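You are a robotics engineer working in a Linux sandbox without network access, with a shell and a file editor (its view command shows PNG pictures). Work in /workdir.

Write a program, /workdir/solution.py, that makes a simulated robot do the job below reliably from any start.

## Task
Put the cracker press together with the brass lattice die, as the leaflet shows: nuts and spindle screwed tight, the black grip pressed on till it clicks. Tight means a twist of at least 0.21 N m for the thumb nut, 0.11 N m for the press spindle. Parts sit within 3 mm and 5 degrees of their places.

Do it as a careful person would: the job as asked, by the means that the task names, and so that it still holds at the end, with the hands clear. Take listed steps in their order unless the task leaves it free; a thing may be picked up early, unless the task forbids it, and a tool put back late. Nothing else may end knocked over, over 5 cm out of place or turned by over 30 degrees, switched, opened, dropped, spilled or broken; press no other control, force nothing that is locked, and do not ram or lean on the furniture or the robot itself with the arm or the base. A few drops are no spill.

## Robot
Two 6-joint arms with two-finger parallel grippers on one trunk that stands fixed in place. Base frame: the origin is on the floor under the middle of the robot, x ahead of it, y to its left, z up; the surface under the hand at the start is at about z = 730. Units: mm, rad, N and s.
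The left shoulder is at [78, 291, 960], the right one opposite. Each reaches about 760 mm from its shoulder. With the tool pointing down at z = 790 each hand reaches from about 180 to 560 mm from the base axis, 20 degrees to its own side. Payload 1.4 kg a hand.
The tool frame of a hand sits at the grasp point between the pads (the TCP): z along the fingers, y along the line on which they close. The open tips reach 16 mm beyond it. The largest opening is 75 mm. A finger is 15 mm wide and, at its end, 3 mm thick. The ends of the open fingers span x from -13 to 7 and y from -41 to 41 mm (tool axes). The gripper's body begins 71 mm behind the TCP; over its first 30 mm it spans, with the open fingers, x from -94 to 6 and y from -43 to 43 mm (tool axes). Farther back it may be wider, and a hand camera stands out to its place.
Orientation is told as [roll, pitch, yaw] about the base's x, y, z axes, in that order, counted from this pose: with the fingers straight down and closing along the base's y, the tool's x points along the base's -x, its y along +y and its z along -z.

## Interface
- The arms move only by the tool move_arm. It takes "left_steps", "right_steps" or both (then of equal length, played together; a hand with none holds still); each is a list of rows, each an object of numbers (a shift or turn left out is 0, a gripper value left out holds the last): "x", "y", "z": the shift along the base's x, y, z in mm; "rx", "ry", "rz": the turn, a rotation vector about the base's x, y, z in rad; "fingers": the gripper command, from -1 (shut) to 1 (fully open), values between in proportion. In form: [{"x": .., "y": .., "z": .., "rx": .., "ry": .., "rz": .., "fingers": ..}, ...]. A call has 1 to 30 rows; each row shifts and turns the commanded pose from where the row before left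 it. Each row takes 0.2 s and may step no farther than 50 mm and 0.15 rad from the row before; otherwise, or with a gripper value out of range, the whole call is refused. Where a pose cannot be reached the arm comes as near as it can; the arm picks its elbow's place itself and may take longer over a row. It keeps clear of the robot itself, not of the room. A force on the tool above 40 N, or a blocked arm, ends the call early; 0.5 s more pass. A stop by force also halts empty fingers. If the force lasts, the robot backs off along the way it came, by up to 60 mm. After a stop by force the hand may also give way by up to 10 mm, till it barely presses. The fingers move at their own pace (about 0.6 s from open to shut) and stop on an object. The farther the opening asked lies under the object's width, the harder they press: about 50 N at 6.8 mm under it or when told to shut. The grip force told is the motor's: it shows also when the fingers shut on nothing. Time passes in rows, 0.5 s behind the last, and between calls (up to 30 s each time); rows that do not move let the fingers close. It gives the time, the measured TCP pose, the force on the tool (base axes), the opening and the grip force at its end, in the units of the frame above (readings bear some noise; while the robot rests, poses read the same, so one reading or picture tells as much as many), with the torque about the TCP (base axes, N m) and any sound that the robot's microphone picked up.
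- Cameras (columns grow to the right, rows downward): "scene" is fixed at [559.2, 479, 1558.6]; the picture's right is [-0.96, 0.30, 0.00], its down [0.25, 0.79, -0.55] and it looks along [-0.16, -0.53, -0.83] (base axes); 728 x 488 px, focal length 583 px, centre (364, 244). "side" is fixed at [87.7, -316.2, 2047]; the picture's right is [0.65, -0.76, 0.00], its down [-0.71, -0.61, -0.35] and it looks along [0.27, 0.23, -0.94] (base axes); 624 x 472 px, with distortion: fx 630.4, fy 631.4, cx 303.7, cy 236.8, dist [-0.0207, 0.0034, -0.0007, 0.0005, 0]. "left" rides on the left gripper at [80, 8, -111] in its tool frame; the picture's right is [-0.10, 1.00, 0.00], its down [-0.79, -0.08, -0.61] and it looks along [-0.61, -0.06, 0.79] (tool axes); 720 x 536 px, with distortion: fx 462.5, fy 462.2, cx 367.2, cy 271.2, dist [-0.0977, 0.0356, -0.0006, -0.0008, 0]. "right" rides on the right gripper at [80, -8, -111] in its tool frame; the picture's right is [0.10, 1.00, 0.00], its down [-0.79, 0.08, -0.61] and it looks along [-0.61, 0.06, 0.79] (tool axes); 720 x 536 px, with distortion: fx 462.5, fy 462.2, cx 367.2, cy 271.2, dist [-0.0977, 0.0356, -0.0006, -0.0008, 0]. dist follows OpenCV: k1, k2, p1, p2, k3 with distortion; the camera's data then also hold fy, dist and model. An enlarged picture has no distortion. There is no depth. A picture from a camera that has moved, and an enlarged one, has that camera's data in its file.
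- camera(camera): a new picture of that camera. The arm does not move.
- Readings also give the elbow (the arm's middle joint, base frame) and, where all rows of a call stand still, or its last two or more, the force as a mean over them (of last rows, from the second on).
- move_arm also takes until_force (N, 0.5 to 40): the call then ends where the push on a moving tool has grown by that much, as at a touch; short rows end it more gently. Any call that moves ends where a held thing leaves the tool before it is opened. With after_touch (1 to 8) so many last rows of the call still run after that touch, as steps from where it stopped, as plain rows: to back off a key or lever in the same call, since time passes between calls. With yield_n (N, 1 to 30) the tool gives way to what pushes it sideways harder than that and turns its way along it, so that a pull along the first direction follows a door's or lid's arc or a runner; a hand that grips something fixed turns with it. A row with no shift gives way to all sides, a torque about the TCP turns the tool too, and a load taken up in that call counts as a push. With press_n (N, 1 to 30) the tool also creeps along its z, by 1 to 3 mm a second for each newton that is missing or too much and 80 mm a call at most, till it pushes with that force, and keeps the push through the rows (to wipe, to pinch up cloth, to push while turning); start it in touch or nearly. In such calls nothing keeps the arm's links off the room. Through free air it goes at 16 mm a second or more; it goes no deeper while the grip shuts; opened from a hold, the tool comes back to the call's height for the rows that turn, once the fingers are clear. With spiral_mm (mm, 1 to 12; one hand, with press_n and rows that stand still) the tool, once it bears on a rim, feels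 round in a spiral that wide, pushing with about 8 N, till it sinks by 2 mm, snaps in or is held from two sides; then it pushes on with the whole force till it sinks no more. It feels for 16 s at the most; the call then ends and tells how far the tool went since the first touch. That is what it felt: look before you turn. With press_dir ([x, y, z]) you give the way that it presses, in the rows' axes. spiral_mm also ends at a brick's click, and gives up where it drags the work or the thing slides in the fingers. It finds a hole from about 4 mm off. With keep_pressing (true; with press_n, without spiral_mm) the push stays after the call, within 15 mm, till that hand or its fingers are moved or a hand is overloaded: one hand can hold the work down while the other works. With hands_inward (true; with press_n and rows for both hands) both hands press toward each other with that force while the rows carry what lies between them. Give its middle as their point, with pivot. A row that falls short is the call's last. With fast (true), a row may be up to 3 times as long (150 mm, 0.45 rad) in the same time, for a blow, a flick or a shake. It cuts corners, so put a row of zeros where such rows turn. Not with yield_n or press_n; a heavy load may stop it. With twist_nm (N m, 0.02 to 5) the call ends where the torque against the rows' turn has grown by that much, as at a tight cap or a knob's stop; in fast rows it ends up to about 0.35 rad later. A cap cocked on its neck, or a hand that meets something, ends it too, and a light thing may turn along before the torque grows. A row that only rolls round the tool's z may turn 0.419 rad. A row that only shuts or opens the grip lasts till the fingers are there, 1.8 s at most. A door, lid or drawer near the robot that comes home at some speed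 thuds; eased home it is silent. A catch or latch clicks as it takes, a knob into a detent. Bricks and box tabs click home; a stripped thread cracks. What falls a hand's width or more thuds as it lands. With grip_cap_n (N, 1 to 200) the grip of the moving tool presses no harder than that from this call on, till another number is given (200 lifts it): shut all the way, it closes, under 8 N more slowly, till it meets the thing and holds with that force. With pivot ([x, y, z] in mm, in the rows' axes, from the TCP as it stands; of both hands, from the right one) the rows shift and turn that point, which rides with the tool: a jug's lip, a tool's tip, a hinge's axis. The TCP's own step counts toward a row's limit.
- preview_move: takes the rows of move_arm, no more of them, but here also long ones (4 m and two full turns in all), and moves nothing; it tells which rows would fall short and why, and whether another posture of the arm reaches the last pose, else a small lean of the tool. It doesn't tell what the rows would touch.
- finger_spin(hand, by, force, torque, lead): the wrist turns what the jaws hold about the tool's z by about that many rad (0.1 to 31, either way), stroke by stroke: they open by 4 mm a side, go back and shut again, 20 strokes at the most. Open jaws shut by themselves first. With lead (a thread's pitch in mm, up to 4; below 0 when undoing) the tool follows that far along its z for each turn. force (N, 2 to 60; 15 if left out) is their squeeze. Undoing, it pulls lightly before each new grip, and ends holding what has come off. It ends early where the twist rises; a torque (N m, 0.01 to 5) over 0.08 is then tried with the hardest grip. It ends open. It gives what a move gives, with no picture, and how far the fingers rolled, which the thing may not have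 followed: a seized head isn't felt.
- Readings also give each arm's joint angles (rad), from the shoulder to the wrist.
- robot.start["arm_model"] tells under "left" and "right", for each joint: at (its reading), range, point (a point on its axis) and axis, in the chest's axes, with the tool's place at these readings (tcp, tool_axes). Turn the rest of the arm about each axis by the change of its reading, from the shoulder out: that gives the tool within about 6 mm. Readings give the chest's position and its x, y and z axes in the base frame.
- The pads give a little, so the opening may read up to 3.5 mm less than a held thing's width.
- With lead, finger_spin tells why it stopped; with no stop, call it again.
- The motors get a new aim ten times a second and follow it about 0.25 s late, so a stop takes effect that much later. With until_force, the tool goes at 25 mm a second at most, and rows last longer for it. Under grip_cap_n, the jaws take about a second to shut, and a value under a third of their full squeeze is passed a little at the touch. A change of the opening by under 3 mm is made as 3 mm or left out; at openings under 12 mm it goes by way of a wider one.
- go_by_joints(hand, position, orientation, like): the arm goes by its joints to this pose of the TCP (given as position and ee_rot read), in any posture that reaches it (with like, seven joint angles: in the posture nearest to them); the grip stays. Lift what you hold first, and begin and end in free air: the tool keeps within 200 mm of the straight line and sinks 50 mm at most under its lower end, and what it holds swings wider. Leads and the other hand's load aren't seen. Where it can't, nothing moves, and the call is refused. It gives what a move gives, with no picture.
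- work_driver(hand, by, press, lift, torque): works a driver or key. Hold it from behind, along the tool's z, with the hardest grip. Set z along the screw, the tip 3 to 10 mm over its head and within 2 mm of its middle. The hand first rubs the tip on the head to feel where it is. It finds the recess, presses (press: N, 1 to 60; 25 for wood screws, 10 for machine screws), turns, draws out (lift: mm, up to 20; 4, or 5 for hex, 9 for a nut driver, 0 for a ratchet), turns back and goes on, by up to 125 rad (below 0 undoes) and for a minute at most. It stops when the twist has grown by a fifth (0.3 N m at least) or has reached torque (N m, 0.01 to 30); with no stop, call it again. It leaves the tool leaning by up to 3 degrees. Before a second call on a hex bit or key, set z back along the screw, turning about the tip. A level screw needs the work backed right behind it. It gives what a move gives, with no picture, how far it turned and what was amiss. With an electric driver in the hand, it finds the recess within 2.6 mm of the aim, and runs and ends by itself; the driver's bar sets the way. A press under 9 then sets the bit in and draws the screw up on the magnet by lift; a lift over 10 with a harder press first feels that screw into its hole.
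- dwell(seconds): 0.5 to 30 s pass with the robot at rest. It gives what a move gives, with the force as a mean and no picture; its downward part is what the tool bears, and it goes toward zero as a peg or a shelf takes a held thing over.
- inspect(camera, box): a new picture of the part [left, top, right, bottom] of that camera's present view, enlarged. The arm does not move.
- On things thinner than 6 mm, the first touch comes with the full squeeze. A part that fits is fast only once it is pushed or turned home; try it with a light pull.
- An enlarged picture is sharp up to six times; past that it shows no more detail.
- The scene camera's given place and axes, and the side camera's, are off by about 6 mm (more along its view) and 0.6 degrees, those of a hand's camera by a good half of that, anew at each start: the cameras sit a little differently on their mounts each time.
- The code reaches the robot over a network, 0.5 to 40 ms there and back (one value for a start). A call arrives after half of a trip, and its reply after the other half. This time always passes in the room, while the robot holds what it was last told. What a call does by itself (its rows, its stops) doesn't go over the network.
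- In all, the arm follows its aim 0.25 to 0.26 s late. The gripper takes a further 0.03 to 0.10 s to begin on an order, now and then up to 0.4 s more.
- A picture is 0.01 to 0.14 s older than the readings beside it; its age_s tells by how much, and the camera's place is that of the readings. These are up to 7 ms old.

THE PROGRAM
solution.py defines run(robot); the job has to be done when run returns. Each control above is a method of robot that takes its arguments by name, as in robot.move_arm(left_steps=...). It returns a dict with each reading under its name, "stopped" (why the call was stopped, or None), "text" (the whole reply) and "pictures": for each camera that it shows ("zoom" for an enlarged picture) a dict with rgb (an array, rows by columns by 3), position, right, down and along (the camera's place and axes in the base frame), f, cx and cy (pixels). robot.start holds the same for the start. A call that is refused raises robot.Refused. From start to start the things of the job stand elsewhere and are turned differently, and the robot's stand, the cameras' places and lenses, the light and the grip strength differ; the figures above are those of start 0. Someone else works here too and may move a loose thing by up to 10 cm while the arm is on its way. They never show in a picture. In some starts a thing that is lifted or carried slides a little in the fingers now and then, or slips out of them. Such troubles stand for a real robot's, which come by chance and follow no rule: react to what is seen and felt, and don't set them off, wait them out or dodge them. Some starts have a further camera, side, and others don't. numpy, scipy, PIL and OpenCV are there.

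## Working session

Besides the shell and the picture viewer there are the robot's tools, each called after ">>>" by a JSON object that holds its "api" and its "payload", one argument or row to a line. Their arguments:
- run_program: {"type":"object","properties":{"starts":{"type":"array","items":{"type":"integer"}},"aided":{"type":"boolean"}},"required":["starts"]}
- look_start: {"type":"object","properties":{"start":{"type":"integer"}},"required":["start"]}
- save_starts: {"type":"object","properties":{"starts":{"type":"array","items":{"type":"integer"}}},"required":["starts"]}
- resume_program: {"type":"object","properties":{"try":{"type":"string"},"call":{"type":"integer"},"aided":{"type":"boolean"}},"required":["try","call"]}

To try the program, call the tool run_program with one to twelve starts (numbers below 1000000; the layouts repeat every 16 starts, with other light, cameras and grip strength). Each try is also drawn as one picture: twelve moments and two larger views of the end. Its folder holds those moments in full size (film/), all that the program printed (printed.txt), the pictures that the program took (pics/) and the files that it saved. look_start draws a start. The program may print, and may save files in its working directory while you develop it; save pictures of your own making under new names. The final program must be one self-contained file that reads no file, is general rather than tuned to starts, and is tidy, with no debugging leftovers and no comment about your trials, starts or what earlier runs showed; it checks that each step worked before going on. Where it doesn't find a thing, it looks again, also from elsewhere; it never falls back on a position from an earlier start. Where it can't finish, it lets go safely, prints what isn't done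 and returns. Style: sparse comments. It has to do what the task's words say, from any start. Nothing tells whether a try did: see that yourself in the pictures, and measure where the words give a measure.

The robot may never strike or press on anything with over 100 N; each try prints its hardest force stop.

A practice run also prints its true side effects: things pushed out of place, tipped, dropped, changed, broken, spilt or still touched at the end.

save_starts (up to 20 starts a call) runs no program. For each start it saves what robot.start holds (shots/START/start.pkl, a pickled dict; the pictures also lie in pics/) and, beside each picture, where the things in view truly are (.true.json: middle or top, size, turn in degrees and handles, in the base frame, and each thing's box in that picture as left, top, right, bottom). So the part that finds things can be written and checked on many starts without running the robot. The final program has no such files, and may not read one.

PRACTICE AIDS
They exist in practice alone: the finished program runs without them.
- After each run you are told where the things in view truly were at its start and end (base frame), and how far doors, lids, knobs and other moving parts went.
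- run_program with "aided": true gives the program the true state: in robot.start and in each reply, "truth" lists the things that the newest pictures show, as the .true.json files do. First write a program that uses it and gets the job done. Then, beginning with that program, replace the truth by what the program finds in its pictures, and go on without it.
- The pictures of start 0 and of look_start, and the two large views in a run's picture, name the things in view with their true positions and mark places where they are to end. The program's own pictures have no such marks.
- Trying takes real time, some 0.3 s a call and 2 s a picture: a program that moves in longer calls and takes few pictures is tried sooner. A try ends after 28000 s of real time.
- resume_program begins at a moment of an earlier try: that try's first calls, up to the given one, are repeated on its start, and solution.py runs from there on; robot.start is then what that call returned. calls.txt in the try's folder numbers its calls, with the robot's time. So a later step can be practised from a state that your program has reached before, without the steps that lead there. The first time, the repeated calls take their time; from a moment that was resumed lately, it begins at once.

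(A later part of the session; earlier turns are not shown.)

```bash
cd /workdir; cat src/d_cell.py; cat src/f_job.py
```

```text
# ---------------------------------------------------------------- the work place

BOARD = 742.0
HAND = Kind("hand", hand_shape(75) + [slab(90, 35, -260, -95, x=-10)])
LIMB = Kind("limb", [disc(40, -40, 40)])
PARK = np.array([-0.45, -0.1, 1.75, 1.2, pi / 2, 0.0])


class Cell:
    """The robot, what stands around it, and ways between."""

    def __init__(self, robot):
        self.robot, self.now = robot, dict(robot.start)
        self.arms = [Arm(self, side) for side in ("left", "right")]
        self.stand, self.things = None, []

    def call(self, name, **arguments):
        reply = getattr(self.robot, name)(**arguments)
        self.now.update(reply)
        return reply

    def other(self, arm):
        return self.arms[arm is self.arms[0]]

    def around(self, T, *skip):
        """What may hide a thing at T."""
        return [(t.kind.shape, t.T) for t in self.things
                if t not in skip and t.kind is not LEAFLET and norm(t.T[:2, 3] - T[:2, 3]) < 220]

    def room(self, arm, tool, gap, load=None, skip=(), enough=25.0):
        """The least distance between the arm, with its load, and anything else."""
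        P = hand_cloud(round(gap))
        if load:
            P = np.vstack([P, apply(load.T, load.kind.cloud)])
        grace = np.maximum(0, 12 + 0.25 * np.minimum(P[:, 2], 0))
        P, links = tool[:3, :3] @ P.T + tool[:3, 3:], arm.chain.links(arm.chain.ik(tool)).T
        least = min(enough, (P[2] + grace).min() - BOARD)
        other = self.other(arm)
        limbs = [Thing(LIMB, shift(*p)) for p in other.chain.links(other.q)[::2]]
        for t in [*self.things, Thing(HAND, other.tool), *limbs, *([Thing(other.load.kind, other.carrying(other.x))] if other.load else [])]:
            if t not in skip:
                least = min(least, t.clearance(P, max(least, 0)))
                if t.kind.height > 100 or t.kind in (HAND, LIMB):
                    least = min(least, t.clearance(links, max(least, 0) + 42) - 42)
        return least

    def travel(self, arm, goal):
        """Go to the joint angles by the shortest clear way that is found."""
        def room(q):
            return self.room(arm, arm.tool_at(q), arm.gap, arm.load, enough=40)

        def raised(q):
            T, out = arm.tool_at(q), [q]
            outward = np.r_[T[:2, 3] - arm.chain.base[:2], 0]
            outward /= norm(outward)
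            behind = np.cross(UP, T[:3, 1])
            behind *= np.sign(behind @ outward) / (norm(behind) + 1e-9)
            for up, back in ((40, 0), (90, 0), (150, 0), (220, 0), (290, 0), (25, 80), (70, 60), (70, 130), (220, 120)):
                for lift in (0, 0.25, 0.5, 0.8):
                    via = arm.joints_for(nudge(T, np.r_[up * UP - back * behind, lift * np.cross(outward, UP)]))
                    if slack(via) > 0:
                        out.append(via)
                        break
            return out

        ends = [(arm.tool_at(q)[:3, 3], 0.6 * room(q)) for q in (arm.goal, goal)]
        if ends[1][1] <= 0:
            raise Trouble(f"no room for the {arm.side} hand")

        def length(a, b):
            return norm((a - b) * (450, 450, 350, 240, 170, 90))

        def tightest(a, b):
            """The least room on a leg, or 0 where that is too little."""
            t, least, total = 0.0, 40.0, length(a, b) + 1e-6
            while t < 1:
                q = a + t * (b - a)
                here, away = room(q), [norm(arm.tool_at(q)[:3, 3] - p) for p, _ in ends]
                excused = ends[0][1] < 0.5 and away[0] < 8
                if here < min(18, *(max(r, 0.5) + 0.08 * max(d - 40, 0) for d, (_, r) in zip(away, ends))) and not excused:
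                    return 0
                t, least = t + max(0.6 * here, 3) / total, min(least, max(here, 1))
            return least

        first, last = raised(arm.goal), raised(goal)
        nodes = first + last + [PARK * (0, 1, 1, 1, 1, 1), PARK]
        n, end = len(first), len(first) + len(last)
        ways = [[0, i, *via, j, n] for i in range(n) for j in range(n, end) for via in ([], [end], [end + 1])]
        ways = [list(dict.fromkeys(w)) for w in ways]
        ways.sort(key=lambda w: sum(length(nodes[i], nodes[j]) + 25 for i, j in zip(w, w[1:])))
        known = {}
        for way in ways:
            legs = list(zip(way, way[1:]))
            if all(known.get(leg, 1) for leg in legs):
                for i, j in legs:
                    known[i, j] = known.get((i, j)) or tightest(nodes[i], nodes[j])
                    if not known[i, j]:
                        break
                else:
                    return arm.glide([(nodes[j], np.clip(2.2 * known[i, j], 14, 45)) for i, j in legs])
        raise Trouble(f"no clear way for the {arm.side} arm")

    def face(self, arm, target, heading, tilt, distance):
        """Turn the hand's camera on the target, from as near the wanted side as there is room for."""
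        ways = itertools.product(rad([0, 15, -15, 30, -30, 50, -50]), rad([0, 10, -10, 20, -20, 35]), (0, 30, -30, 70))
        for dh, dt, dd in sorted(ways, key=lambda w: w[0] ** 2 + w[1] ** 2 + (w[2] / 150) ** 2):
            tool = facing(target, heading + dh, tilt + dt, distance + dd)
            q = arm.joints_for(tool)
            if slack(q) > 0.02 and self.room(arm, tool, arm.gap, arm.load) > 20:
                return self.travel(arm, q)
        raise Trouble(f"the {arm.side} hand finds no place to look from")

    def park(self, arm):
        if norm(arm.q - PARK) > 0.2:
            self.travel(arm, PARK)

    # ------------------------------------------------------------ choosing grasps

    def strain(self, arm, tool, rise):
        """How awkward it is to work between this pose and one higher by rise; inf when out of reach."""
        qs = [arm.joints_for(shift(z=z) @ tool) for z in (-3, rise)]
        if min(map(slack, qs)) < 0.02:
            return np.inf
        return 20 * tool[2, 1] ** 2 + sum(0.1 / (slack(q) + 0.05) + 0.25 * q[5] ** 2 + 0.5 * (q[4] - pi / 2) ** 2 for q in qs)

    def options(self, arm, tools, rise):
        rated = ((self.strain(arm, T, rise), T) for T in tools)
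        return sorted((r for r in rated if r[0] < np.inf), key=lambda r: r[0])

    def easiest(self, arm, options, rise, gap, skip, bound=np.inf):
        """The best of some rated tool poses once the room around them is counted too."""
        best = bound, None
        for cost, tool in options:
            if cost >= best[0]:
                break
            worst = cost
            for z in np.linspace(0, rise, 4):
                room = self.room(arm, shift(z=z) @ tool, gap, skip=skip, enough=12)
                worst = max(worst, cost + 12 / (room + 1) - 12 / 13 if room > 0 else np.inf)
                if worst >= best[0]:
                    break
            else:
                best = worst, tool
        return best

    def plan(self, thing, seat, rise, arms=None):
        """The easiest way to take a thing and set it at the seat in one grasp: cost, arm, and both tool poses."""
        kind, ways = thing.kind, []
        for arm, tilt in itertools.product(arms or self.arms, rad(np.arange(-50, 111, 5))):
            take = self.options(arm, [T for T in grasps(kind, tilt, thing.T) if abs(T[2, 1]) < 0.14], kind.hover)
            put = take and self.options(arm, grasps(kind, tilt, shift(z=kind.drop) @ seat), rise)
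            if put:
                ways.append((2 * (tilt - kind.tilt) ** 2, arm, take, put))
        best = np.inf, None, None, None
        for base, arm, take, put in sorted(ways, key=lambda w: w[0] + w[2][0][0] + w[3][0][0]):
            a, first = self.easiest(arm, take, kind.hover, kind.width + 10, [thing], best[0] - base - put[0][0])
            if first is not None:
                b, last = self.easiest(arm, put, rise, kind.width + 3, [thing], best[0] - base - a)
                if last is not None:
                    best = base + a + b, arm, first, last
        return best


def grasps(kind, tilt, T):
    """Tool poses that hold a part at T with the tool tilted so far from its axis."""
    hold = shift(z=kind.pad) @ pose(aim(0, tilt)) @ shift(z=-kind.depth)
    return [T @ spin(a) @ hold for a in np.arange(0, 2 * pi - 1e-6, 2 * pi / (kind.sides or 48))]


def facing(target, heading, tilt, distance):
    """The tool pose whose camera has the target clear of the fingers."""
    R = aim(heading, tilt)
    return pose(R, target - R @ (np.array([80, 0, -110]) + distance * np.array([-0.37, 0, 0.93])))
# ---------------------------------------------------------------- handling


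def P(*a):  # DEV
    import dbg  # DEV
    dbg.P(*a)  # DEV


def dd(A, B):  # DEV
    return np.r_[diff(A, B)[:3], np.degrees(diff(A, B)[3:])]  # DEV


class Handler(Cell):
    """Takes parts and sets them in place."""

    def take(self, arm, thing, tool):
        kind, grasp = thing.kind, inv(thing.T) @ tool
        self.park(self.other(arm))
        self.travel(arm, arm.joints_for(shift(z=kind.hover) @ tool))
        arm.fingers(min(75, kind.width + 12), grip_cap_n=kind.squeeze)
        for near in (False, True):
            view = arm.look()
            cov = arm.doubt(arm.seeming(view, thing.T)) + spread(3, 3, 0.1, 0.001, 0.001, 0.05)
            T, score, _ = locate(view, kind.shape, thing.T, cov, self.around(thing.T, thing))
            P("  seen", round(score, 2), dd(T, thing.T))  # DEV
            self.snap("seen", view, [(kind.shape, T)])  # DEV
            tool, thing.T = T @ grasp, T
            if not near:
                arm.reach(tool)
            arm.settle(tool, 1.0, tries=4)
            P("  at", dd(arm.tool, tool))  # DEV
        arm.fingers(0)
        pad = shift(z=kind.pad)
        off = diff(inv(arm.tool) @ thing.T @ pad, inv(grasp) @ pad)
        held = nudge(inv(grasp) @ pad, off * (1, 0, 1, 0, 1, 0)) @ inv(pad)
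        P("  gap", arm.gap, arm.reading("gripper_force"))  # DEV
        self.things.remove(thing)
        arm.load = Thing(kind, held)
        arm.reach(shift(z=kind.hover + 5) @ arm.tool)
        P("  lag", (arm.goal - arm.q) * 1e3, "unit", arm.chain.jacobian(arm.q)[2] / STIFFNESS * 1e3, arm.reading("wrist_force"))  # DEV
        self.check_load(arm)

    def check_load(self, arm):
        """See how the part sits in the fingers, and where the stand is."""
        view, load = arm.look(), arm.load
        T, score, _ = locate(view, load.kind.shape, view.tool @ load.T, spread(1.2, 1.2, 1.2, 0.015, 0.015, 0.015))
        was = load.T  # DEV
        if score > 0.35:
            load.T = inv(view.tool) @ T
        seen = 0  # DEV
        if norm(T[:2, 3] - self.stand[:2, 3]) < 90:
            others = self.around(self.stand, self.things[0]) + [(load.kind.shape, T)]
            if load.kind is YOKE:
                view = self.other(arm).look()
                P("  watch",  # DEV
                self.other(arm).anchor(view, STAND, self.stand, others)
                )  # DEV
                seen = \
                arm.learn(arm.carrying, view, YOKE.shape, self.around(self.stand))
            else:
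                seen = \
                arm.anchor(view, STAND, self.stand, others)
        P("  load", round(score, 2), round(seen, 2), dd(load.T, was), arm.gap)  # DEV
        self.snap("load", view, [(load.kind.shape, arm.tool @ load.T)] + self.around(self.stand))  # DEV

    def snap(self, name, view, items):  # DEV
        import dbg  # DEV
        dbg.keep(f"v{self.robot.n:03d}_{name}", (view.lean(), items))  # DEV

    def insert(self, arm, seat):
        kind = arm.load.kind

        def at(z, x=0.0, y=0.0, yaw=0.0):
            return shift(x, y, z) @ seat @ spin(yaw) @ inv(arm.load.T)

        def height():
            self.check_load(arm)
            P("    err", dd(arm.tool @ arm.load.T, seat), arm.reading("wrist_force"))  # DEV
            return (arm.tool @ arm.load.T)[2, 3] - seat[2, 3]

        def circle(z, radius, turns=4):
            t = np.arange(1, 7.5 * turns + 1) / (7.5 * turns)
            r, a = radius * np.minimum(t / 0.88, (1 - t) / 0.12), 2 * pi * turns * t
            yaw = 0.003 * r * np.sin(1.6 * a) * (kind is YOKE)
            arm.follow([arm.joints_for(at(z, *p)) for p in zip(r * np.cos(a), r * np.sin(a), yaw)])

        self.travel(arm, arm.joints_for(at(kind.entry + 20)))
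        if kind is YOKE:
            self.face(self.other(arm), apply(self.stand, 175 * UP), 0, rad(70), 240)
        self.check_load(arm)
        inside = kind.entry - 3
        for attempt in range(4):
            arm.reach(at(kind.entry + 5), pace=6)
            arm.settle(at(kind.entry + 5), 1.0, tries=4)
            arm.reach(at(max(kind.entry - 6, 0)), -1.0 * UP, rows=5)
            if height() < inside:
                break
            circle(max(kind.entry - 6, 0), 7 + attempt)
            if height() < inside:
                break
            arm.reach(at(kind.entry + 14))
            self.check_load(arm)
        else:
            raise Trouble(f"the {kind.name} would not go in")
        arm.reach(at(kind.drop), -(1.5 * UP) * (not kind.drop), pace=6, rows=3)
        for attempt in range(4):
            if height() < kind.drop + 3:
                return
            circle(kind.drop, 7 + attempt)
        raise Trouble(f"the {kind.name} would not go home")

    def release(self, arm, opening=4.0):
        load, arm.load = arm.load, None
        thing = Thing(load.kind, arm.tool @ load.T)
        arm.trim = np.zeros(6)
        arm.follow([arm.q] * 2, np.zeros(6))
        arm.fingers(load.kind.width + opening)
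        arm.reach(shift(z=load.kind.hover + load.kind.drop) @ arm.tool, pace=8)
        self.things.append(thing)
        return thing

    def sweep(self, thing, seat):
        """The longest clear stroke about a screw's axis: the arm and its tool poses, clockwise from above."""
        kind, best = thing.kind, (0, None, None)
        yoke = [t for t in self.things if t.kind is YOKE]
        for arm, tilt in itertools.product(self.arms, rad([57, 65, 50, 42])):
            run = []
            for heading in np.arange(2.2, -2.2, -0.07):
                tool = shift(*seat[:3, 3] + kind.turn_at * UP) @ pose(aim(heading, tilt)) @ shift(z=-8)
                fine = (min(slack(arm.joints_for(shift(z=z) @ tool)) for z in (0, 10)) > 0.08
                        and self.room(arm, tool, kind.width + 14, skip=[thing] + yoke, enough=10) >= 10
                        and self.room(arm, shift(z=8) @ tool, kind.width + 14, skip=[thing], enough=10) >= 10)
                run = run + [tool] if fine else []
                merit = min(len(run), 33) - 12 * abs(tilt - rad(57))
                if merit > best[0]:
                    best = merit, arm, run
        return best[1:]

    def gauge(self, arm, thing, seat):
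        """How far a screw stands above its seat."""
        view = arm.look()
        s = \
        arm.anchor(view, YOKED, self.stand, [(t.kind.shape, t.T) for t in self.things if t.kind not in (FRAME, YOKE, LEAFLET)])
        T = shift(z=thing.T[2, 3] - seat[2, 3]) @ seat
        T, score, _ = locate(view, thing.kind.shape, T, spread(0.5, 0.5, 1.0, 0.003, 0.003, 0.003), [(YOKED, self.stand)])
        thing.T = T
        self.snap("gauge", view, [(YOKED, self.stand), (thing.kind.shape, T)])  # DEV
        P("  gauge", round(s, 2), round(score, 2), dd(T, seat)[:3], self.now["time_s"])  # DEV
        return T[2, 3] - seat[2, 3]

    def stroke(self, arm, tools, height, width, squeeze, **options):
        qs = [arm.joints_for(shift(z=height) @ T) for T in tools]
        arm.fingers(0, grip_cap_n=squeeze)
        arm.follow(qs[:2] + qs[3:-1:2] + qs[-1:], -0.5 * UP, **options)
        P("    stroke", arm.gap, arm.reading("gripper_force"), arm.reading("torque"), dd(arm.tool, shift(z=height) @ tools[-1]), self.now.get("sound"))  # DEV
        arm.fingers(width + 14)
        arm.follow(qs[:-3:-1] + qs[-4:0:-2] + qs[:1], np.zeros(6))

    def come_to(self, thing, seat):
        arm, tools = self.sweep(thing, seat)
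        P("sweep", arm.side, len(tools), np.degrees(acos(-tools[0][2, 2])))  # DEV
        self.park(self.other(arm))
        arm.fingers(thing.kind.width + 14)
        self.travel(arm, arm.joints_for(shift(z=thing.T[2, 3] - seat[2, 3] + 25) @ tools[0]))
        arm.reach(shift(z=self.gauge(arm, thing, seat)) @ tools[0])
        return arm, tools
```

```bash
cd /workdir; cat dev/dbg.py; cat dev/tl.py dev/mont.py dev/tools.py; cat dev/vis.py; ls tmp | head -100; cat solution.py
```

```text
from tl import *
import core
LOG=None
def P(*a):
    global LOG
    if LOG is None: LOG=open('log.txt','w')
    print(*a,file=LOG,flush=True)
class Spy:
    def __init__(s,robot,n=0): s.r=robot; s.n=n; s.start=robot.start; s.truth={}; s.note(robot.start); s.rec=[]
    def note(s,r):
        for t in r.get('truth') or []:
            k=t['name']
            if k=='thumb nut': continue
            s.truth[k]=t
        if r.get('truth'):
            n=[t for t in r['truth'] if t['name']=='thumb nut']
            s.nuts=list({tuple(t['centre']):t for t in n}.values())
    def __getattr__(s,name):
        def f(**kw):
            s.n+=1
            r=getattr(s.r,name)(**kw); s.note(r)
            if r.get('stopped'): P('   STOP',s.n,name,r['stopped'])
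            return r
        return f
def tp(spy,name):
    t=spy.truth[name]; return t['centre'],t['yaw'],t['tilt']
def checkpoint(cell,name,extra=None):
    r=cell.robot; cell.robot=None; now=cell.now; cell.now={k:v for k,v in now.items() if k!='pictures'}
    pickle.dump((r.n,cell,extra),open(f'ck_{name}.pkl','wb')); cell.robot=r; cell.now=now; P('CHECKPOINT',name,r.n,'t',cell.now['time_s'])
def restore(robot,path):
    n,cell,extra=pickle.load(open(path,'rb')); cell.robot=Spy(robot,n); cell.now.update(robot.start)
    for a in cell.arms:
        if not hasattr(a,'goal'): a.goal,a.trim,a.push=a.chain.ik(a.cmd),np.zeros(6),np.zeros(6)
    return cell,extra
def keep(name,obj): pickle.dump(obj,open(name+'.pkl','wb'))
def shot(name,v,items=(),scale=1,gamma=.8): cv2.imwrite(name+'.png',draw(v,list(items),scale,None,gamma)[...,::-1])
KN=dict(zip('lattice die,star die,sealing ring,press barrel,piston,barrel collar,press yoke,thumb nut,press spindle,hand grip'.split(','),(DIE,STAR,RING,BARREL,PISTON,COLLAR,YOKE,NUT,SPINDLE,GRIP)))
def truepose(t):
    k=KN[t['name']]
    T=shift(*t['centre'])@spin(rad(t['yaw']))
    if t['tilt']>45: T=T@spin(pi/2)@tip(pi/2)
    return T@shift(*-k.middle)
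def setup(robot):
    spy=Spy(robot); c=Cell(spy); t=spy.truth['star die']['centre']
    c.stand=shift(t[0]+135,t[1]-240,742); c.things=[Thing(FRAME,c.stand),Thing(LEAFLET,c.stand),Thing(SOCKET,c.stand@shift(82,-151))]
    c.things+=[Thing(KN[t['name']],truepose(t)) for t in list(spy.truth.values())+spy.nuts if t['name'] in KN]
    for a in c.arms:
        P('fingers',a.find_fingers(robot.start['pictures'][a.side]))
    for a in c.arms: c.travel(a,PARK)
    for a in c.arms:
        target=apply(c.stand,(0,0,90)); d=target-a.chain.base; h0=atan2(d[1],d[0])
        for dh,tilt,dist in((0,20,330),(35,35,300),(-35,35,300),(0,50,260),(0,10,260)):
            q=a.joints_for(facing(target,h0+rad(dh),rad(tilt),dist))
            if slack(q)<0 or c.room(a,a.tool_at(q),75)<20: P('skip',dh,tilt); continue
            c.travel(a,q); v=a.look(); T0=v.T; s=a.anchor(v,STAND,c.stand,c.around(c.stand,c.things[0])); P(a.side,round(s,2),dd(T0,v.T))
        c.travel(a,PARK)
    return c
def box_of(view,X,margin=12):
    uv=view.pixel(X); lo,hi=uv.min(0)-margin,uv.max(0)+margin; size=np.array([view.w,view.h])
    k=np.clip(((hi-lo)/size).max(),1/6,1); a=np.clip((lo+hi-k*size)/2,0,size*(1-k))
    return [int(x) for x in(*a,*(a+k*size))]
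def pick(c,thing,seat,rise,tag=''):
    k=thing.kind; cost,a,A,B=c.plan(thing,seat,rise); P('plan',k.name,a.side,round(cost,1),np.degrees(atan2(-A[2,0],-A[2,2])))
    o=c.other(a)
    if norm(o.q-PARK)>.2: c.travel(o,PARK)
    G=inv(thing.T)@A; a.fingers(min(75,k.width+12),grip_cap_n=k.squeeze); c.travel(a,a.joints_for(shift(z=k.hover)@A))
    for i in range(2):
        v=a.look(); cov=a.doubt(v,thing.T)+spread(3,3,.1,.001,.001,.05)
        T,s,_=locate(v,k.shape,thing.T,cov,c.around(thing.T,thing)); P('  seen',round(s,2),dd(T,thing.T)); thing.T=T
        goal=shift(*(T[:3,3]-(A@inv(G))[:3,3]))@A
        if k.sides: goal=T@G
        if i==0: a.reach(goal)
        a.settle(goal,1.,tries=4); P('  at',dd(a.tool,goal))
    a.fingers(0); P('  gap',a.gap,a.reading('gripper_force')); held=inv(a.tool)@thing.T; held[1,3]-=(held@shift(z=k.pad))[1,3]
    c.things.remove(thing); a.load=Thing(k,held); a.reach(shift(z=k.hover+10)@a.tool);P('  lag',(a.goal-a.q)*1e3,'unit',a.chain.jacobian(a.q)[2]/STIFFNESS*1e3); a.P[PLAY,PLAY]+=np.diag(PLAY_SIZE**2)
    v=a.look(); z=a.look(box_of(v,apply(a.tool@held,k.cloud))); keep('hand'+tag,(v,z,held))
    T,s,cov=locate(z,k.shape,a.tool@held,spread(1.5,1.5,1.5,.02,.02,.02)); shot('hand'+tag,z,[(k.shape,T)],2)
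    P('  in hand',round(s,2),dd(inv(a.tool)@T,held),np.sqrt(np.diag(cov)),a.gap); a.load.T=inv(a.tool)@T
    return a,B@inv(G)

def seer(c,a,seat):
    k=a.load.kind
    def see(tag,save=False):
        v=a.look(); T,s,_=locate(v,k.shape,a.tool@a.load.T,spread(.7,.7,.7,.01,.01,.01)); v.covers.append((k.shape,T))
        held=inv(a.tool)@T; s2=a.anchor(v,STAND,c.stand,c.around(c.stand,c.things[0]))
        if save: shot(tag,v,[(k.shape,a.tool@held),(STAND,c.stand)],2)
        P(tag,round(s,2),round(s2,2),'held',dd(held,a.load.T)[[0,1,2,4]],'err',dd(a.tool@held,seat),'F',a.reading('wrist_force'),'lag',np.round((a.goal-a.q)*1e3))
        return v
    return see
def getv(f):
    v,items=pickle.load(open(f,'rb')); v.tone=cv2.GaussianBlur(16*np.sqrt(v.rgb.astype(np.float32)+8),(0,0),.7); return v,items
def sheet(files,cols=3,w=520,crop=None,fn='/workdir/tmp/a.png',gamma=.8):
    ims=[]
    for f in files:
        v,items=getv(f); im=draw(v,[i for i in items if any(s.lines or s.circle for s in i[0])],2,None,gamma)
        ims.append(im if crop is None else im[crop[1]*2:crop[3]*2,crop[0]*2:crop[2]*2])
    mont(ims,cols,w,fn,[os.path.basename(f)[:-4] for f in files])
def nut_truth(c,p):
    t=min(c.robot.nuts,key=lambda t:norm(np.array(t['centre'])-p)); return t['centre'],t['yaw'],t['tilt']
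def wrench(a):
    q=a.q; tau=STIFFNESS*(a.chain.ik(a.cmd)-q); return np.linalg.solve(a.chain.jacobian(q).T,tau)*(1,1,1,1e-3,1e-3,1e-3)
from core import *
from mont import mont
import pickle,glob,os,time
np.set_printoptions(precision=2,suppress=True,linewidth=170)
exec(open('/workdir/dev/tools.py').read().split("linewidth=170)")[1].replace("edge_jacobian(v,X,u,nrm","edge_jacobian(v,X,nrm"))
def dd(A,B):
    d=diff(A,B); return np.r_[d[:3],np.degrees(d[3:])]
def lastrun(): return sorted(glob.glob('/workdir/runs/*'))[-1]
import cv2,numpy as np
def mont(ims,cols,w,fn,labels=None,rgb=True):
    out=[]
    h=int(w*.745)
    for k,i in enumerate(ims):
        o=np.zeros((h,w,3),np.uint8); s=min(h/i.shape[0],w/i.shape[1]); i=cv2.resize(np.ascontiguousarray(i),None,fx=s,fy=s,interpolation=cv2.INTER_AREA if s<1 else cv2.INTER_CUBIC)[:h,:w]; o[:i.shape[0],:i.shape[1]]=i
        cv2.putText(o,str(labels[k] if labels else k),(4,16),0,.55,(0,255,255),1); out.append(o)
    while len(out)%cols: out.append(np.zeros_like(out[0]))
    m=np.vstack([np.hstack(out[i:i+cols]) for i in range(0,len(out),cols)])
    cv2.imwrite(fn,m[...,::-1] if rgb else m)
from geo import *
from mont import mont
import pickle
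np.set_printoptions(precision=2,suppress=True,linewidth=170)
def draw(v,items,scale=1,crop=None,gamma=1):
    im=cv2.resize((255*(v.rgb/255.)**gamma).astype(np.uint8),None,fx=scale,fy=scale,interpolation=cv2.INTER_CUBIC); U=[]
    for i,(sh,T) in enumerate(items):
        _,u,_=visible_edges(v,sh,T,[o for j,o in enumerate(items) if j!=i],step=7/scale+2); U.append(u)
        for p in (u+.5)*scale-.5: cv2.circle(im,(int(round(p[0]*16)),int(round(p[1]*16))),11,[(0,255,0),(0,200,255),(255,0,255)][i%3],-1,cv2.LINE_AA,4)
    if crop is not None and len(U[0]):
        U=U[0]*scale; a=np.maximum(U.min(0)-crop,0).astype(int);b=(U.max(0)+crop).astype(int); im=im[a[1]:b[1],a[0]:b[0]]
    return im
def bundle(vs,Ts,make,par,free,cov,sigs=(3,2,2,1.5,1,1,1),others=None):
    par=dict(par); T0=list(Ts); Ts=list(Ts); Pi=inv(cov)
    for sig in sigs:
        sh=make(**par); n=len(free); H=np.eye(n)*.3; g=np.zeros(n); keep=[]; res=[]
        for i,(v,T) in enumerate(zip(vs,Ts)):
            X,u,nrm,ok,cnt=visible_edges(v,sh,T,others[i] if others else (),full=True)
            off,w0=nearest_edges(v,u,nrm,sig); A=edge_jacobian(v,X,u,nrm,T[:3,3]); eye=apply(inv(T),v.eye)
            B=np.stack([((v.pixel(apply(T,outline(make(**{**par,k:par[k]+.02}),eye,1,cnt)[0][ok]))-u)*nrm).sum(1)/.02 for k in free],1)
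            w=w0/(1+(off/(.8*sig))**2)**2/sig**2; res.append(np.mean(w0*(np.abs(off)<1)))
            Ha=inv((A*w[:,None]).T@A+Pi); C=(A*w[:,None]).T@B; ga=A.T@(w*off)-Pi@diff(T,T0[i])
            H+=(B*w[:,None]).T@B-C.T@Ha@C; g+=B.T@(w*off)-C.T@Ha@ga; keep.append((Ha,C,ga))
        d=np.linalg.solve(H,g)
        for k,x in zip(free,d): par[k]+=x
        Ts=[nudge(T,Ha@(ga-C@d)) for T,(Ha,C,ga) in zip(Ts,keep)]
    return {k:round(float(x),2) for k,x in par.items()},Ts,np.array(res)
from kin import *
import cv2
from scipy.ndimage import map_coordinates
inv=np.linalg.inv
def ap(T,X): return np.asarray(X)@T[:3,:3].T+T[:3,3]
def nudge(T,d): return pose(rv(d[3:])@T[:3,:3],T[:3,3]+d[:3])
def diff(A,B): return np.r_[A[:3,3]-B[:3,3],lg(A[:3,:3]@B[:3,:3].T)]
def ortho(T):
    u,_,v=np.linalg.svd(T[:3,:3]); return pose(u@v,T[:3,3])
class View:
    def __init__(s,p,T=None):
        s.rgb=p['rgb']; s.T=ortho(campose(p)) if T is None else T
        s.f=np.array([p['f'],p.get('fy',p['f'])]); s.c=np.array([p['cx'],p['cy']])-.5; s.dist=np.array(p.get('dist',np.zeros(5)),float)
        s.h,s.w=s.rgb.shape[:2]; s.img=cv2.GaussianBlur(np.sqrt(s.rgb.astype(np.float32)+8)*16,(0,0),.7)
    def px(s,X):
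        C=(np.asarray(X)-s.T[:3,3])@s.T[:3,:3]; z=np.maximum(C[...,2],1); x=np.clip(C[...,0]/z,-1.5,1.5); y=np.clip(C[...,1]/z,-1.5,1.5)
        k1,k2,p1,p2,k3=s.dist; r=x*x+y*y; g=1+r*(k1+r*(k2+r*k3))
        return np.stack([x*g+2*p1*x*y+p2*(r+2*x*x),y*g+p1*(r+2*y*y)+2*p2*x*y],-1)*s.f+s.c
    def ray(s,uv):
        K=np.array([[s.f[0],0,s.c[0]],[0,s.f[1],s.c[1]],[0,0,1]])
        n=cv2.undistortPoints(np.asarray(uv,float).reshape(-1,1,2),K,s.dist).reshape(-1,2)
        return np.c_[n,np.ones(len(n))]@s.T[:3,:3].T
    def onplane(s,uv,z):
        d=s.ray(uv); return s.T[:3,3]+d*((z-s.T[2,3])/d[:,2])[:,None]
    def at(s,uv,img=None):
        uv=np.asarray(uv,np.float32); m=uv.reshape(-1,uv.shape[-2],2) if uv.ndim>2 else uv[None]
        o=cv2.remap(s.img if img is None else img,m[...,0],m[...,1],cv2.INTER_LINEAR,borderMode=cv2.BORDER_REPLICATE)
        return o.reshape(uv.shape[:-1]+o.shape[2:])
def cyl(r,z0,z1,bore=0,x=0,y=0): return dict(r=r,z=(z0,z1),c=np.array([x,y],float),holes=[(x,y,bore)] if bore else [])
def box(hx,hy,z0,z1,holes=()): return dict(half=(hx,hy),z=(z0,z1),c=np.zeros(2),holes=list(holes))
def _slab(p,d,lo,hi):
    d=np.where(np.abs(d)<1e-9,1e-9,d); a=(lo-p)/d;b=(hi-p)/d; return np.minimum(a,b),np.maximum(a,b)
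def _tube(P,D,c,r):
    o=P[:,:2]-c; a=(D[:,:2]**2).sum(1)+1e-12; b=(o*D[:,:2]).sum(1); q=b*b-a*((o*o).sum(1)-r*r); w=np.sqrt(np.maximum(q,0))
    return np.where(q>0,(-b-w)/a,1e9),np.where(q>0,(-b+w)/a,-1e9)
def hidden(shape,P,eye,skin=.15):
    D=eye-P; L=np.linalg.norm(D,axis=1); D=D/L[:,None]; out=np.zeros(len(P),bool)
    for s in shape:
        a,b=_slab(P[:,2],D[:,2],s['z'][0]+skin,s['z'][1]-skin); a=np.maximum(a,0); b=np.minimum(b,L)
        spans=[_tube(P,D,s['c'],s['r']-skin)] if 'r' in s else [_slab(P[:,i],D[:,i],skin-s['half'][i],s['half'][i]-skin) for i in(0,1)]
        for lo,hi in spans: a=np.maximum(a,lo);b=np.minimum(b,hi)
        hit=b>a
        for x,y,r in s['holes']:
            lo,hi=_tube(P,D,np.array([x,y]),r+skin); hit&=~((lo<=a)&(hi>=b))
        out|=hit
    return out
def outline(shape,eye,n=1.0,counts=None):
    P=[];Tn=[];ids=[]
    def cnt(L): 
        return counts[len(P)] if counts else max(2,int(L*n))
    def seg(a,b):
        a=np.array(a,float);b=np.array(b,float);L=np.linalg.norm(b-a);k=cnt(L)
        t=(np.arange(k)+.5)/k; P.append(a+t[:,None]*(b-a));Tn.append(np.tile((b-a)/L,(k,1)))
    def circ(x,y,r,z):
        k=cnt(max(2*np.pi*r,12/n)); t=np.arange(k)*2*np.pi/k
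        P.append(np.c_[x+r*np.cos(t),y+r*np.sin(t),np.full(k,z)]);Tn.append(np.c_[-np.sin(t),np.cos(t),0*t])
    for s in shape:
        z0,z1=s['z']
        if 'r' in s:
            e=eye[:2]-s['c'];a=np.arctan2(e[1],e[0]);b=np.arccos(min(1,s['r']/max(np.hypot(*e),1e-6)))
            for z in(z0,z1):circ(*s['c'],s['r'],z)
            for t in(a+b,a-b):
                p=s['c']+s['r']*np.array([np.cos(t),np.sin(t)]);seg([*p,z0],[*p,z1])
        else:
            hx,hy=s['half'];c=[(hx,hy),(-hx,hy),(-hx,-hy),(hx,-hy)]
            for i in range(4):
                for z in(z0,z1):seg([*c[i],z],[*c[i-1],z])
                seg([*c[i],z0],[*c[i],z1])
        for x,y,r in s['holes']:
            for z in(z0,z1):circ(x,y,r,z)
    return np.vstack(P),np.vstack(Tn),[len(p) for p in P]
def samples(v,shape,T,others=(),mask=None,n=None):
    eye=ap(inv(T),v.T[:3,3]); n=n or min(2,v.f[0]/np.linalg.norm(eye)/4)
    P,Tn,cnt=outline(shape,eye,n); ok=~hidden(shape,P,eye); X=ap(T,P)
    for sh,To in others:
        I=inv(To); ok&=~hidden(sh,ap(I,X),ap(I,v.T[:3,3]),-.5)
    u=v.px(X); t=v.px(X+Tn@T[:3,:3].T*.1)-u; L=np.linalg.norm(t,axis=1); t/=L[:,None]+1e-12
    ok&=(u[:,0]>3)&(u[:,0]<v.w-4)&(u[:,1]>3)&(u[:,1]<v.h-4)
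    if mask is not None: ok&=v.at(u,mask)<.5
    return P[ok],u[ok],np.c_[-t[ok,1],t[ok,0]],ok,cnt
def profile(v,u,nrm,R):
    k=np.arange(-R-1,R+2,1.); t=np.c_[nrm[:,1],-nrm[:,0]]
    g=u[:,None]+k[None,:,None]*nrm[:,None]
    I=sum(v.at(g+a*t[:,None]) for a in(-1.2,0,1.2))/3
    return np.linalg.norm(I[:,2:]-I[:,:-2],axis=2)/2
def match(v,u,nrm,sig):
    R=int(np.ceil(2.5*sig))+1; G=profile(v,u,nrm,R); m=G[:,1:-1]
    peak=(m>=G[:,:-2])&(m>G[:,2:]); off=np.arange(-R+1,R)+.5*(G[:,:-2]-G[:,2:])/np.minimum(G[:,:-2]-2*m+G[:,2:],-1e-6)*peak
    w=peak*m**2/(m**2+16)*m**.3*np.exp(-.5*(off/sig)**2); i=w.argmax(1); a=np.arange(len(u))
    return off[a,i],(m[a,i]**2/(m[a,i]**2+16))*(w[a,i]>0)
def jac(v,X,nrm,o):
    u=v.px(X); G=np.stack([((v.px(X+e*.05)-u)*nrm).sum(1)/.05 for e in np.eye(3)],1)
    return np.c_[G,np.cross(X-o,G)]
def fit(v,shape,T,sigs=(6,4,3,2,1.5,1,1),prior=None,others=(),mask=None):
    T0=T; Pi=np.diag(1/np.array([30,30,30,.2,.2,.2])**2) if prior is None else prior
    for sig in sigs:
        P,u,nrm,_,_=samples(v,shape,T,others,mask)
        if len(P)<8: return T,0,Pi
        off,w0=match(v,u,nrm,sig); A=jac(v,ap(T,P),nrm,T[:3,3]); d=np.zeros(6); e0=diff(T,T0)
        for _ in range(5):
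            r=off-A@d; w=w0/(1+(r/(.6*sig))**2)**2; H=(A*w[:,None]).T@A/(4*sig*sig)
            d=np.linalg.solve(H+Pi,A.T@(w*off)/(4*sig*sig)-Pi@e0)
        T=nudge(T,d)
    return T,float(np.mean(w0*(np.abs(off-A@d)<1))),H
def draw(v,items,scale=1,crop=None):
    im=cv2.resize(v.rgb,None,fx=scale,fy=scale,interpolation=cv2.INTER_CUBIC); U=[]
    for sh,T in items:
        _,u,_,_,_=samples(v,sh,T,[o for o in items if o[0] is not sh]); U.append(u)
        for p in (u+.5)*scale-.5: cv2.circle(im,(int(round(p[0]*16)),int(round(p[1]*16))),10,(0,255,0),-1,cv2.LINE_AA,4)
    if crop is not None:
        U=np.vstack(U)*scale; a=np.maximum(U.min(0)-crop,0).astype(int);b=(U.max(0)+crop).astype(int); im=im[a[1]:b[1],a[0]:b[0]]
    return im
def red(v):
    c=cv2.GaussianBlur(v.rgb.astype(np.float32),(0,0),1)+4
    return ((c[...,0]>2.1*c[...,1])&(c[...,2]>.7*c[...,1])).astype(np.float32)
def stand(b=14,p0=58,p1=70,hx=35,hy=75,hole=21,rod=4,ry=60,pr=12,py=55,top=208,bx=55,by=85):
    return [box(bx,by,0,b),box(hx,hy,p0,p1,[(0,0,hole)])]+[cyl(pr,b,p0,0,0,s*py) for s in(1,-1)]+[cyl(rod,p1,top,0,0,s*ry) for s in(1,-1)]
def corners(s):
    if 'r' in s:
        t=np.arange(24)*np.pi/12; xy=s['c']+s['r']*np.c_[np.cos(t),np.sin(t)]
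    else: xy=np.array([(1,1),(1,-1),(-1,-1),(-1,1)])*np.array(s['half'])
    return np.vstack([np.c_[xy,np.full(len(xy),z)] for z in s['z']])
def paint(v,shape,T,k=1,pad=0):
    m=np.zeros((v.h//k+2*pad,v.w//k+2*pad),np.uint8)
    for s in shape: cv2.fillConvexPoly(m,cv2.convexHull(np.round((v.px(ap(T,corners(s)))/k+pad)*8).astype(np.int32)),1,8,3)
    return m
def coarse(v,shape,T,reach,mask=None,rolls=(-.1,-.05,0,.05,.1),zooms=(-.05,0,.05)):
    k=2; m=red(v)*2-1
    if mask is not None: m*=1-mask
    R=int(reach/k); m=cv2.resize(m,(v.w//k,v.h//k),interpolation=cv2.INTER_AREA); m=cv2.copyMakeBorder(m,R,R,R,R,cv2.BORDER_CONSTANT,value=0)
    eye=v.T[:3,3]; d=T[:3,3]-eye; best=(-1e9,)
    for a in rolls:
        for z in zooms:
            T1=nudge(T,np.r_[d*z,a*d/np.linalg.norm(d)]); t=paint(v,shape,T1,k).astype(np.float32)
            c=cv2.matchTemplate(m,t,cv2.TM_CCORR); _,s,_,at=cv2.minMaxLoc(c)
            if s>best[0]: best=(s,T1,(np.array(at)-R)*k,s/max(t.sum(),1))
    _,T1,sh,q=best; u=v.px(T1[:3,3]); a,b=v.ray([u,u+sh]); w=np.cross(a,b); w=rv(w/(np.linalg.norm(w)+1e-12)*np.arctan2(np.linalg.norm(w),a@b))
    return pose(w@T1[:3,:3],eye+w@(T1[:3,3]-eye)),q
def bundle(vs,Ts,make,par,free,masks=None,sigs=(3,2,2,1.5,1,1,1),priors=None,others=None):
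    par=dict(par); T0=list(Ts); Ts=list(Ts)
    for sig in sigs:
        sh=make(**par); n=len(free); H=np.eye(n)*.01; g=np.zeros(n); keep=[]; res=[]
        for i,(v,T) in enumerate(zip(vs,Ts)):
            P,u,nrm,ok,cnt=samples(v,sh,T,others[i] if others else (),masks[i] if masks else None)
            off,w0=match(v,u,nrm,sig); A=jac(v,ap(T,P),nrm,T[:3,3]); eye=ap(inv(T),v.T[:3,3])
            B=np.stack([((v.px(ap(T,outline(make(**{**par,k:par[k]+.02}),eye,1,cnt)[0][ok]))-u)*nrm).sum(1)/.02 for k in free],1)
            w=w0/(1+(off/(.8*sig))**2)**2; res.append(np.mean(w0*(np.abs(off)<.7)))
            Pi=np.eye(6)*1e-4 if priors is None else priors[i]
            Ha=inv((A*w[:,None]).T@A+Pi); C=(A*w[:,None]).T@B; ga=A.T@(w*off)-Pi@diff(T,T0[i])
            H+=(B*w[:,None]).T@B-C.T@Ha@C; g+=B.T@(w*off)-C.T@Ha@ga; keep.append((Ha,C,ga))
        d=np.linalg.solve(H,g)
        for k,x in zip(free,d): par[k]+=x
        Ts=[nudge(T,Ha@(ga-C@d)) for T,(Ha,C,ga) in zip(Ts,keep)]
    return par,Ts,res,np.sqrt(np.diag(inv(H)))*.5
a.png
b.png
ba.pkl
ba2.pkl
e1.py
e2.py
m0.png
m1.png
m2.png
m3.png
s.py
t1.py
t10.py
t11.py
t12.py
t13.py
t14.py
t15.py
t16.py
t17.py
t18.py
t19.py
t2.py
t3.py
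t4.py
t5.py
t6.py
t7.py
t8.py
t9.py
import sys
sys.path.insert(0,'/workdir/dev')
from dbg import *
def run(robot):
    c,(seat,side)=restore(robot,'/workdir/runs/025_start2/ck_spindle.pkl'); a=c.arms[side=='right']
    k=SPINDLE
    t=c.release(a,12); seat=c.stand@shift(z=k.seat); t.T=shift(z=9)@seat
    def state(): s=c.robot.truth['press spindle']; return s['centre'],s['yaw'],s['tilt']
    a,tools=c.come_to(t,seat)
    for f in [200]*7+[12]*4+[25]:
        h=c.gauge(a,t,seat); P(f,state())
        c.stroke(a,tools,h,k.width,f)
    h=c.gauge(a,t,seat); P(state())
    v=a.look(); z=a.look(box_of(v,apply(t.T,k.cloud),15)); c.snap('zoom',z,[(k.shape,t.T)])
    checkpoint(c,'spintight',(seat,a.side,tools,c.things.index(t)))
    a.reach(shift(z=35)@a.tool)
    k=GRIP; t=next(t for t in c.things if t.kind is k); seat=c.stand@shift(z=k.seat); a.fingers(75)
    c.face(a,t.middle,0,rad(25),170); v=a.look(); z=a.look(box_of(v,apply(t.T,k.cloud),15)); res=[]
    for yaw in np.arange(6)*pi/18:
        T=t.T@spin(yaw)
        T,s,_=locate(v,k.shape,T,a.doubt(a.seeming(v,T))+spread(3,3,.1,.001,.001,.08)); res.append((s,T)); P(yaw,s,dd(T,t.T))
    t.T=max(res,key=lambda r:r[0])[1]; c.snap('zoom',z,[(k.shape,t.T)])
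    k.sides=0
    cost,a,A,B=min((c.plan(t,seat,k.entry+15) for _ in [0]),key=lambda p:p[0]); P('plan',k.name,a.side,round(cost,1),np.degrees(acos(-B[2,2])))
    k.sides=6
    A=min(grasps(k,acos(-A[2,2]),t.T),key=lambda T:norm(diff(T,A)[3:]))
    seat=B@inv(A)@t.T
    c.take(a,t,A)
    def at(z,x=0.,y=0.,yaw=0.): return shift(x,y,z)@seat@spin(yaw)@inv(a.load.T)
    def see(tag):
        c.check_load(a); s=c.robot.truth['hand grip']; P(tag,dd(a.tool@a.load.T,seat),s['centre'],s['tilt'],a.reading('wrist_force'),c.now.get('sound'))
    c.travel(a,a.joints_for(at(k.entry+20))); see('hover')
    v=a.look(); z=a.look(box_of(v,apply(a.tool@a.load.T,k.cloud),15)); c.snap('zoom',z,[(k.shape,a.tool@a.load.T)])
    a.reach(at(k.entry+5),pace=6); a.settle(at(k.entry+5),.8,tries=5); see('near')
    a.reach(at(k.entry-6),-1.*UP,rows=5); see('on')
    z=k.entry-6
    t=np.arange(1,31)/30; r,an=7*np.minimum(t/.88,(1-t)/.12),8*pi*t
    a.follow([a.joints_for(at(z,x,y)) for x,y in zip(r*np.cos(an),r*np.sin(an))]); see('circled')
    a.reach(at(0),-1.5*UP,pace=4); see('down')
    checkpoint(c,'gripon',(seat,a.side))
    for f in(4,7,10,13,16,19):
        r=a.reach(at(0),-f*UP,rows=3); P({k:v for k,v in c.now.items() if 'sound' in k or 'heard' in k},c.now['text'][-150:]); see(f'push {f}')
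```

```bash
cd /workdir; cat shots/0/pics/000_scene.true.json | head -c 5000; ls shots/0/pics; python3 -c "
import pickle
s=pickle.load(open('shots/0/start.pkl','rb'))
print(s.keys()); print(s['text'][:1500]); print({k:(v.keys()) for k,v in s['pictures'].items()})"
```

```text
{"time_s": 0.0, "things": [{"name": "lattice die", "centre": [470.0, 151.0, 759.0], "size": [58.0, 58.0, 34.0], "yaw": -80.0, "tilt": 0, "foot_top_z": [742.0, 776.0], "box": [329, 332, 369, 371]}, {"name": "sealing ring", "centre": [377.0, 47.0, 746.0], "size": [58.0, 58.0, 8.0], "yaw": -108.0, "tilt": 0, "foot_top_z": [742.0, 750.0], "box": [368, 263, 404, 297]}, {"name": "press barrel", "centre": [562.0, 120.0, 782.0], "size": [54.0, 54.0, 80.0], "yaw": 165.0, "tilt": 0, "foot_top_z": [742.0, 822.0], "box": [258, 313, 302, 371]}, {"name": "piston", "centre": [482.0, 56.0, 767.0], "size": [44.0, 44.0, 50.0], "yaw": -55.0, "tilt": 0, "foot_top_z": [742.0, 792.0], "box": [309, 282, 338, 315]}, {"name": "barrel collar", "centre": [560.0, 209.0, 749.0], "size": [58.0, 58.0, 15.0], "yaw": 80.0, "tilt": 0, "foot_top_z": [742.0, 757.0], "box": [278, 386, 320, 429]}, {"name": "press yoke", "centre": [355.0, -85.0, 748.0], "size": [152.0, 30.0, 12.0], "yaw": -90.0, "tilt": 0, "foot_top_z": [742.0, 754.0], "box": [353, 177, 396, 252]}, {"name": "thumb nut", "centre": [582.0, -108.0, 749.0], "size": [30.0, 29.0, 14.0], "yaw": 52.0, "tilt": 0, "foot_top_z": [742.0, 756.0], "box": [231, 225, 250, 243]}, {"name": "thumb nut", "centre": [326.0, -324.0, 749.0], "size": [30.0, 29.0, 14.0], "yaw": 76.0, "tilt": 0, "foot_top_z": [742.0, 756.0], "box": [342, 107, 358, 122]}, {"name": "press spindle", "centre": [598.0, -206.0, 756.0], "size": [28.0, 28.0, 58.0], "yaw": -47.0, "tilt": 90, "foot_top_z": [742.0, 770.0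], "box": [206, 181, 236, 201]}, {"name": "hand grip", "centre": [404.0, -342.0, 757.0], "size": [54.0, 54.0, 30.0], "yaw": -16.0, "tilt": 0, "foot_top_z": [742.0, 771.0], "box": [294, 100, 322, 125]}, {"name": "star die", "centre": [350.0, 165.0, 759.0], "size": [58.0, 58.0, 34.0], "yaw": -90.0, "tilt": 0, "foot_top_z": [742.0, 776.0], "box": [409, 318, 448, 357]}, {"name": "press stand", "centre": [485.0, -75.0, 847.0], "size": [170.0, 110.0, 210.0], "yaw": -90.0, "tilt": 0, "foot_top_z": [742.0, 951.0], "box": [259, 122, 347, 286]}, {"name": "plywood work board", "centre": [570.0, -75.0, 747.0], "size": [610.0, 550.0, 34.0], "yaw": -90.0, "tilt": 0, "foot_top_z": [730.0, 764.0], "box": [84, 98, 478, 488]}, {"name": "leaflet", "centre": [734.0, -75.0, 875.0], "size": [420.0, 193.0, 265.0], "yaw": -90.0, "tilt": 0, "foot_top_z": [742.0, 1007.0], "box": [41, 67, 235, 416]}]}000_left.json
000_left.png
000_left.true.json
000_right.json
000_right.png
000_right.true.json
000_scene.json
000_scene.png
000_scene.true.json
000_side.json
000_side.png
000_side.true.json
dict_keys(['stopped', 'text', 'time_s', 'left_position', 'left_ee_rot', 'left_wrist_force', 'left_torque', 'left_finger_gap', 'left_gripper_force', 'left_joint angles', 'left_elbow', 'right_position', 'right_ee_rot', 'right_wrist_force', 'right_torque', 'right_finger_gap', 'right_gripper_force', 'right_joint angles', 'right_elbow', 'chest position', 'chest axes', 'pictures', 'arm_model'])
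time_s: 0.0
left_position: [289.4, 168.1, 985.8]
left_ee_rot: [0.004, -0.002, 0.0]
left_wrist_force: [0.0, -0.1, -0.2]
left_torque: [0.01, 0.0, -0.01]
left_finger_gap: 74.9
left_gripper_force: 0.1
left_joint angles: [0.452, 0.119, 0.0, 1.677, 1.346, 1.574, 0.452]
left_elbow: [106.1, 278.0, 1222.1]
right_position: [308.0, -128.6, 985.3]
right_ee_rot: [0.004, 0.0, 0.002]
right_wrist_force: [-0.2, -0.4, 0.2]
right_torque: [-0.02, -0.01, -0.04]
right_finger_gap: 74.9
right_gripper_force: 0.0
right_joint angles: [0.529, 0.253, 0.0, 1.518, 1.368, 1.567, 0.529]
right_elbow: [134.1, -256.9, 1215.9]
chest position: [0.1, 0.0, 960.1]
chest axes: [[1.0, 0.0, 0.0], [0.0, 1.0, 0.0], [0.0, 0.0, 1.0]]
{'scene': dict_keys(['position', 'right', 'down', 'along', 'f', 'cx', 'cy', 'age_s', 'rgb']), 'right': dict_keys(['position', 'right', 'down', 'along', 'f', 'cx', 'cy', 'fy', 'dist', 'model', 'age_s', 'rgb']), 'left': dict_keys(['position', 'right', 'down', 'along', 'f', 'cx', 'cy', 'fy', 'dist', 'model', 'age_s', 'rgb']), 'side': dict_keys(['position', 'right', 'down', 'along', 'f', 'cx', 'cy', 'fy', 'dist', 'model', 'age_s', 'rgb'])}
```

View /workdir/start0/pics/000_scene.png

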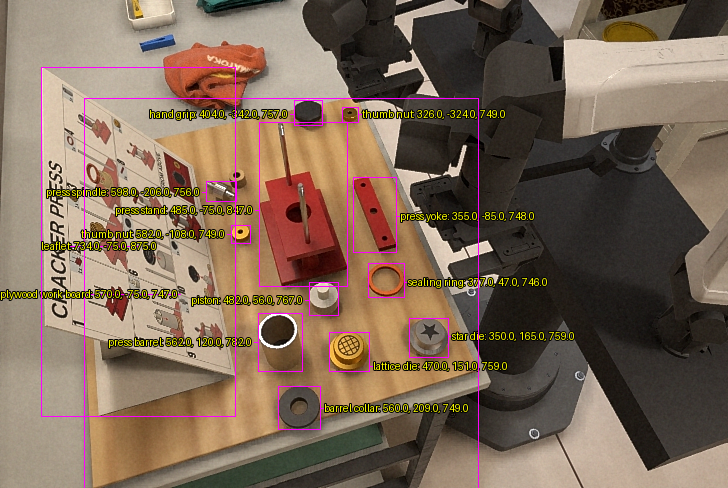

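```bash
cd /workdir; python3 - <<'E'
import json,glob
for s in range(16):
    T={}
    nuts={}
    for f in glob.glob(f'shots/{s}/pics/*.true.json'):
        for t in json.load(open(f))['things']:
            if t['name']=='thumb nut': nuts[tuple(t['centre'])]=t
            else: T[t['name']]=t
    st=T['star die']['centre']; x0,y0=st[0]+135,st[1]-240
    print(s,(x0,y0),'stand',T.get('press stand',{}).get('centre'),T.get('press stand',{}).get('yaw'))
    print('   ',' '.join(f"{t['name'].split()[-1]}:{t['centre'][0]-x0:.0f},{t['centre'][1]-y0:.0f},{t['foot_top_z'][0]:.0f}"+(f"/t{t['tilt']}" if t['tilt'] else '') for t in list(T.values())+list(nuts.values()) if t['name'] not in('star die','press stand','plywood work board','leaflet')))
E
ls runs; cat tmp/s.py
```

```text
0 (485.0, -75.0) stand [485.0, -75.0, 847.0] -90.0
    die:-15,226,742 ring:-108,122,742 barrel:77,195,742 piston:-3,131,742 collar:75,284,742 yoke:-130,-10,742 spindle:113,-131,742/t90 grip:-81,-267,742 nut:97,-33,742 nut:-159,-249,742
1 (485.0, 25.0) stand [485.0, 25.0, 847.0] -90.0
    die:-44,262,742 ring:-173,147,742 barrel:80,150,742 piston:-20,150,742 collar:100,235,742 yoke:-117,18,742 spindle:-81,-250,742/t90 grip:38,-302,742 nut:-149,-113,742 nut:-160,-317,725/t27
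2 (485.0, -25.0) stand [485.0, -25.0, 847.0] -90.0
002_start13
003_start0
004_start8
005_start8
006_start8
007_start8
008_start8
009_start8
010_start2
011_start2
012_start2
013_start2
014_start2
015_start2
016_start2
017_start2
018_start2
019_start2
020_start2
021_start2
022_start2
023_start2
024_start2
025_start2
026_start2
import sys
sys.path.insert(0,'/workdir/dev')
from dbg import *
d=sys.argv[1]; fs=sorted(glob.glob(f'/workdir/runs/{d}*/v*.pkl'))
a,b=int(sys.argv[2]),int(sys.argv[3])
fs=[f for f in fs if a<=int(os.path.basename(f)[1:].split('_')[0])<=b]
cols=int(sys.argv[4]) if len(sys.argv)>4 else 3
sheet(fs,cols,1500//cols)Traceback (most recent call last):
  File "<stdin>", line 11, in <module>
  File "<stdin>", line 11, in <genexpr>
KeyError: 'foot_top_z'
```

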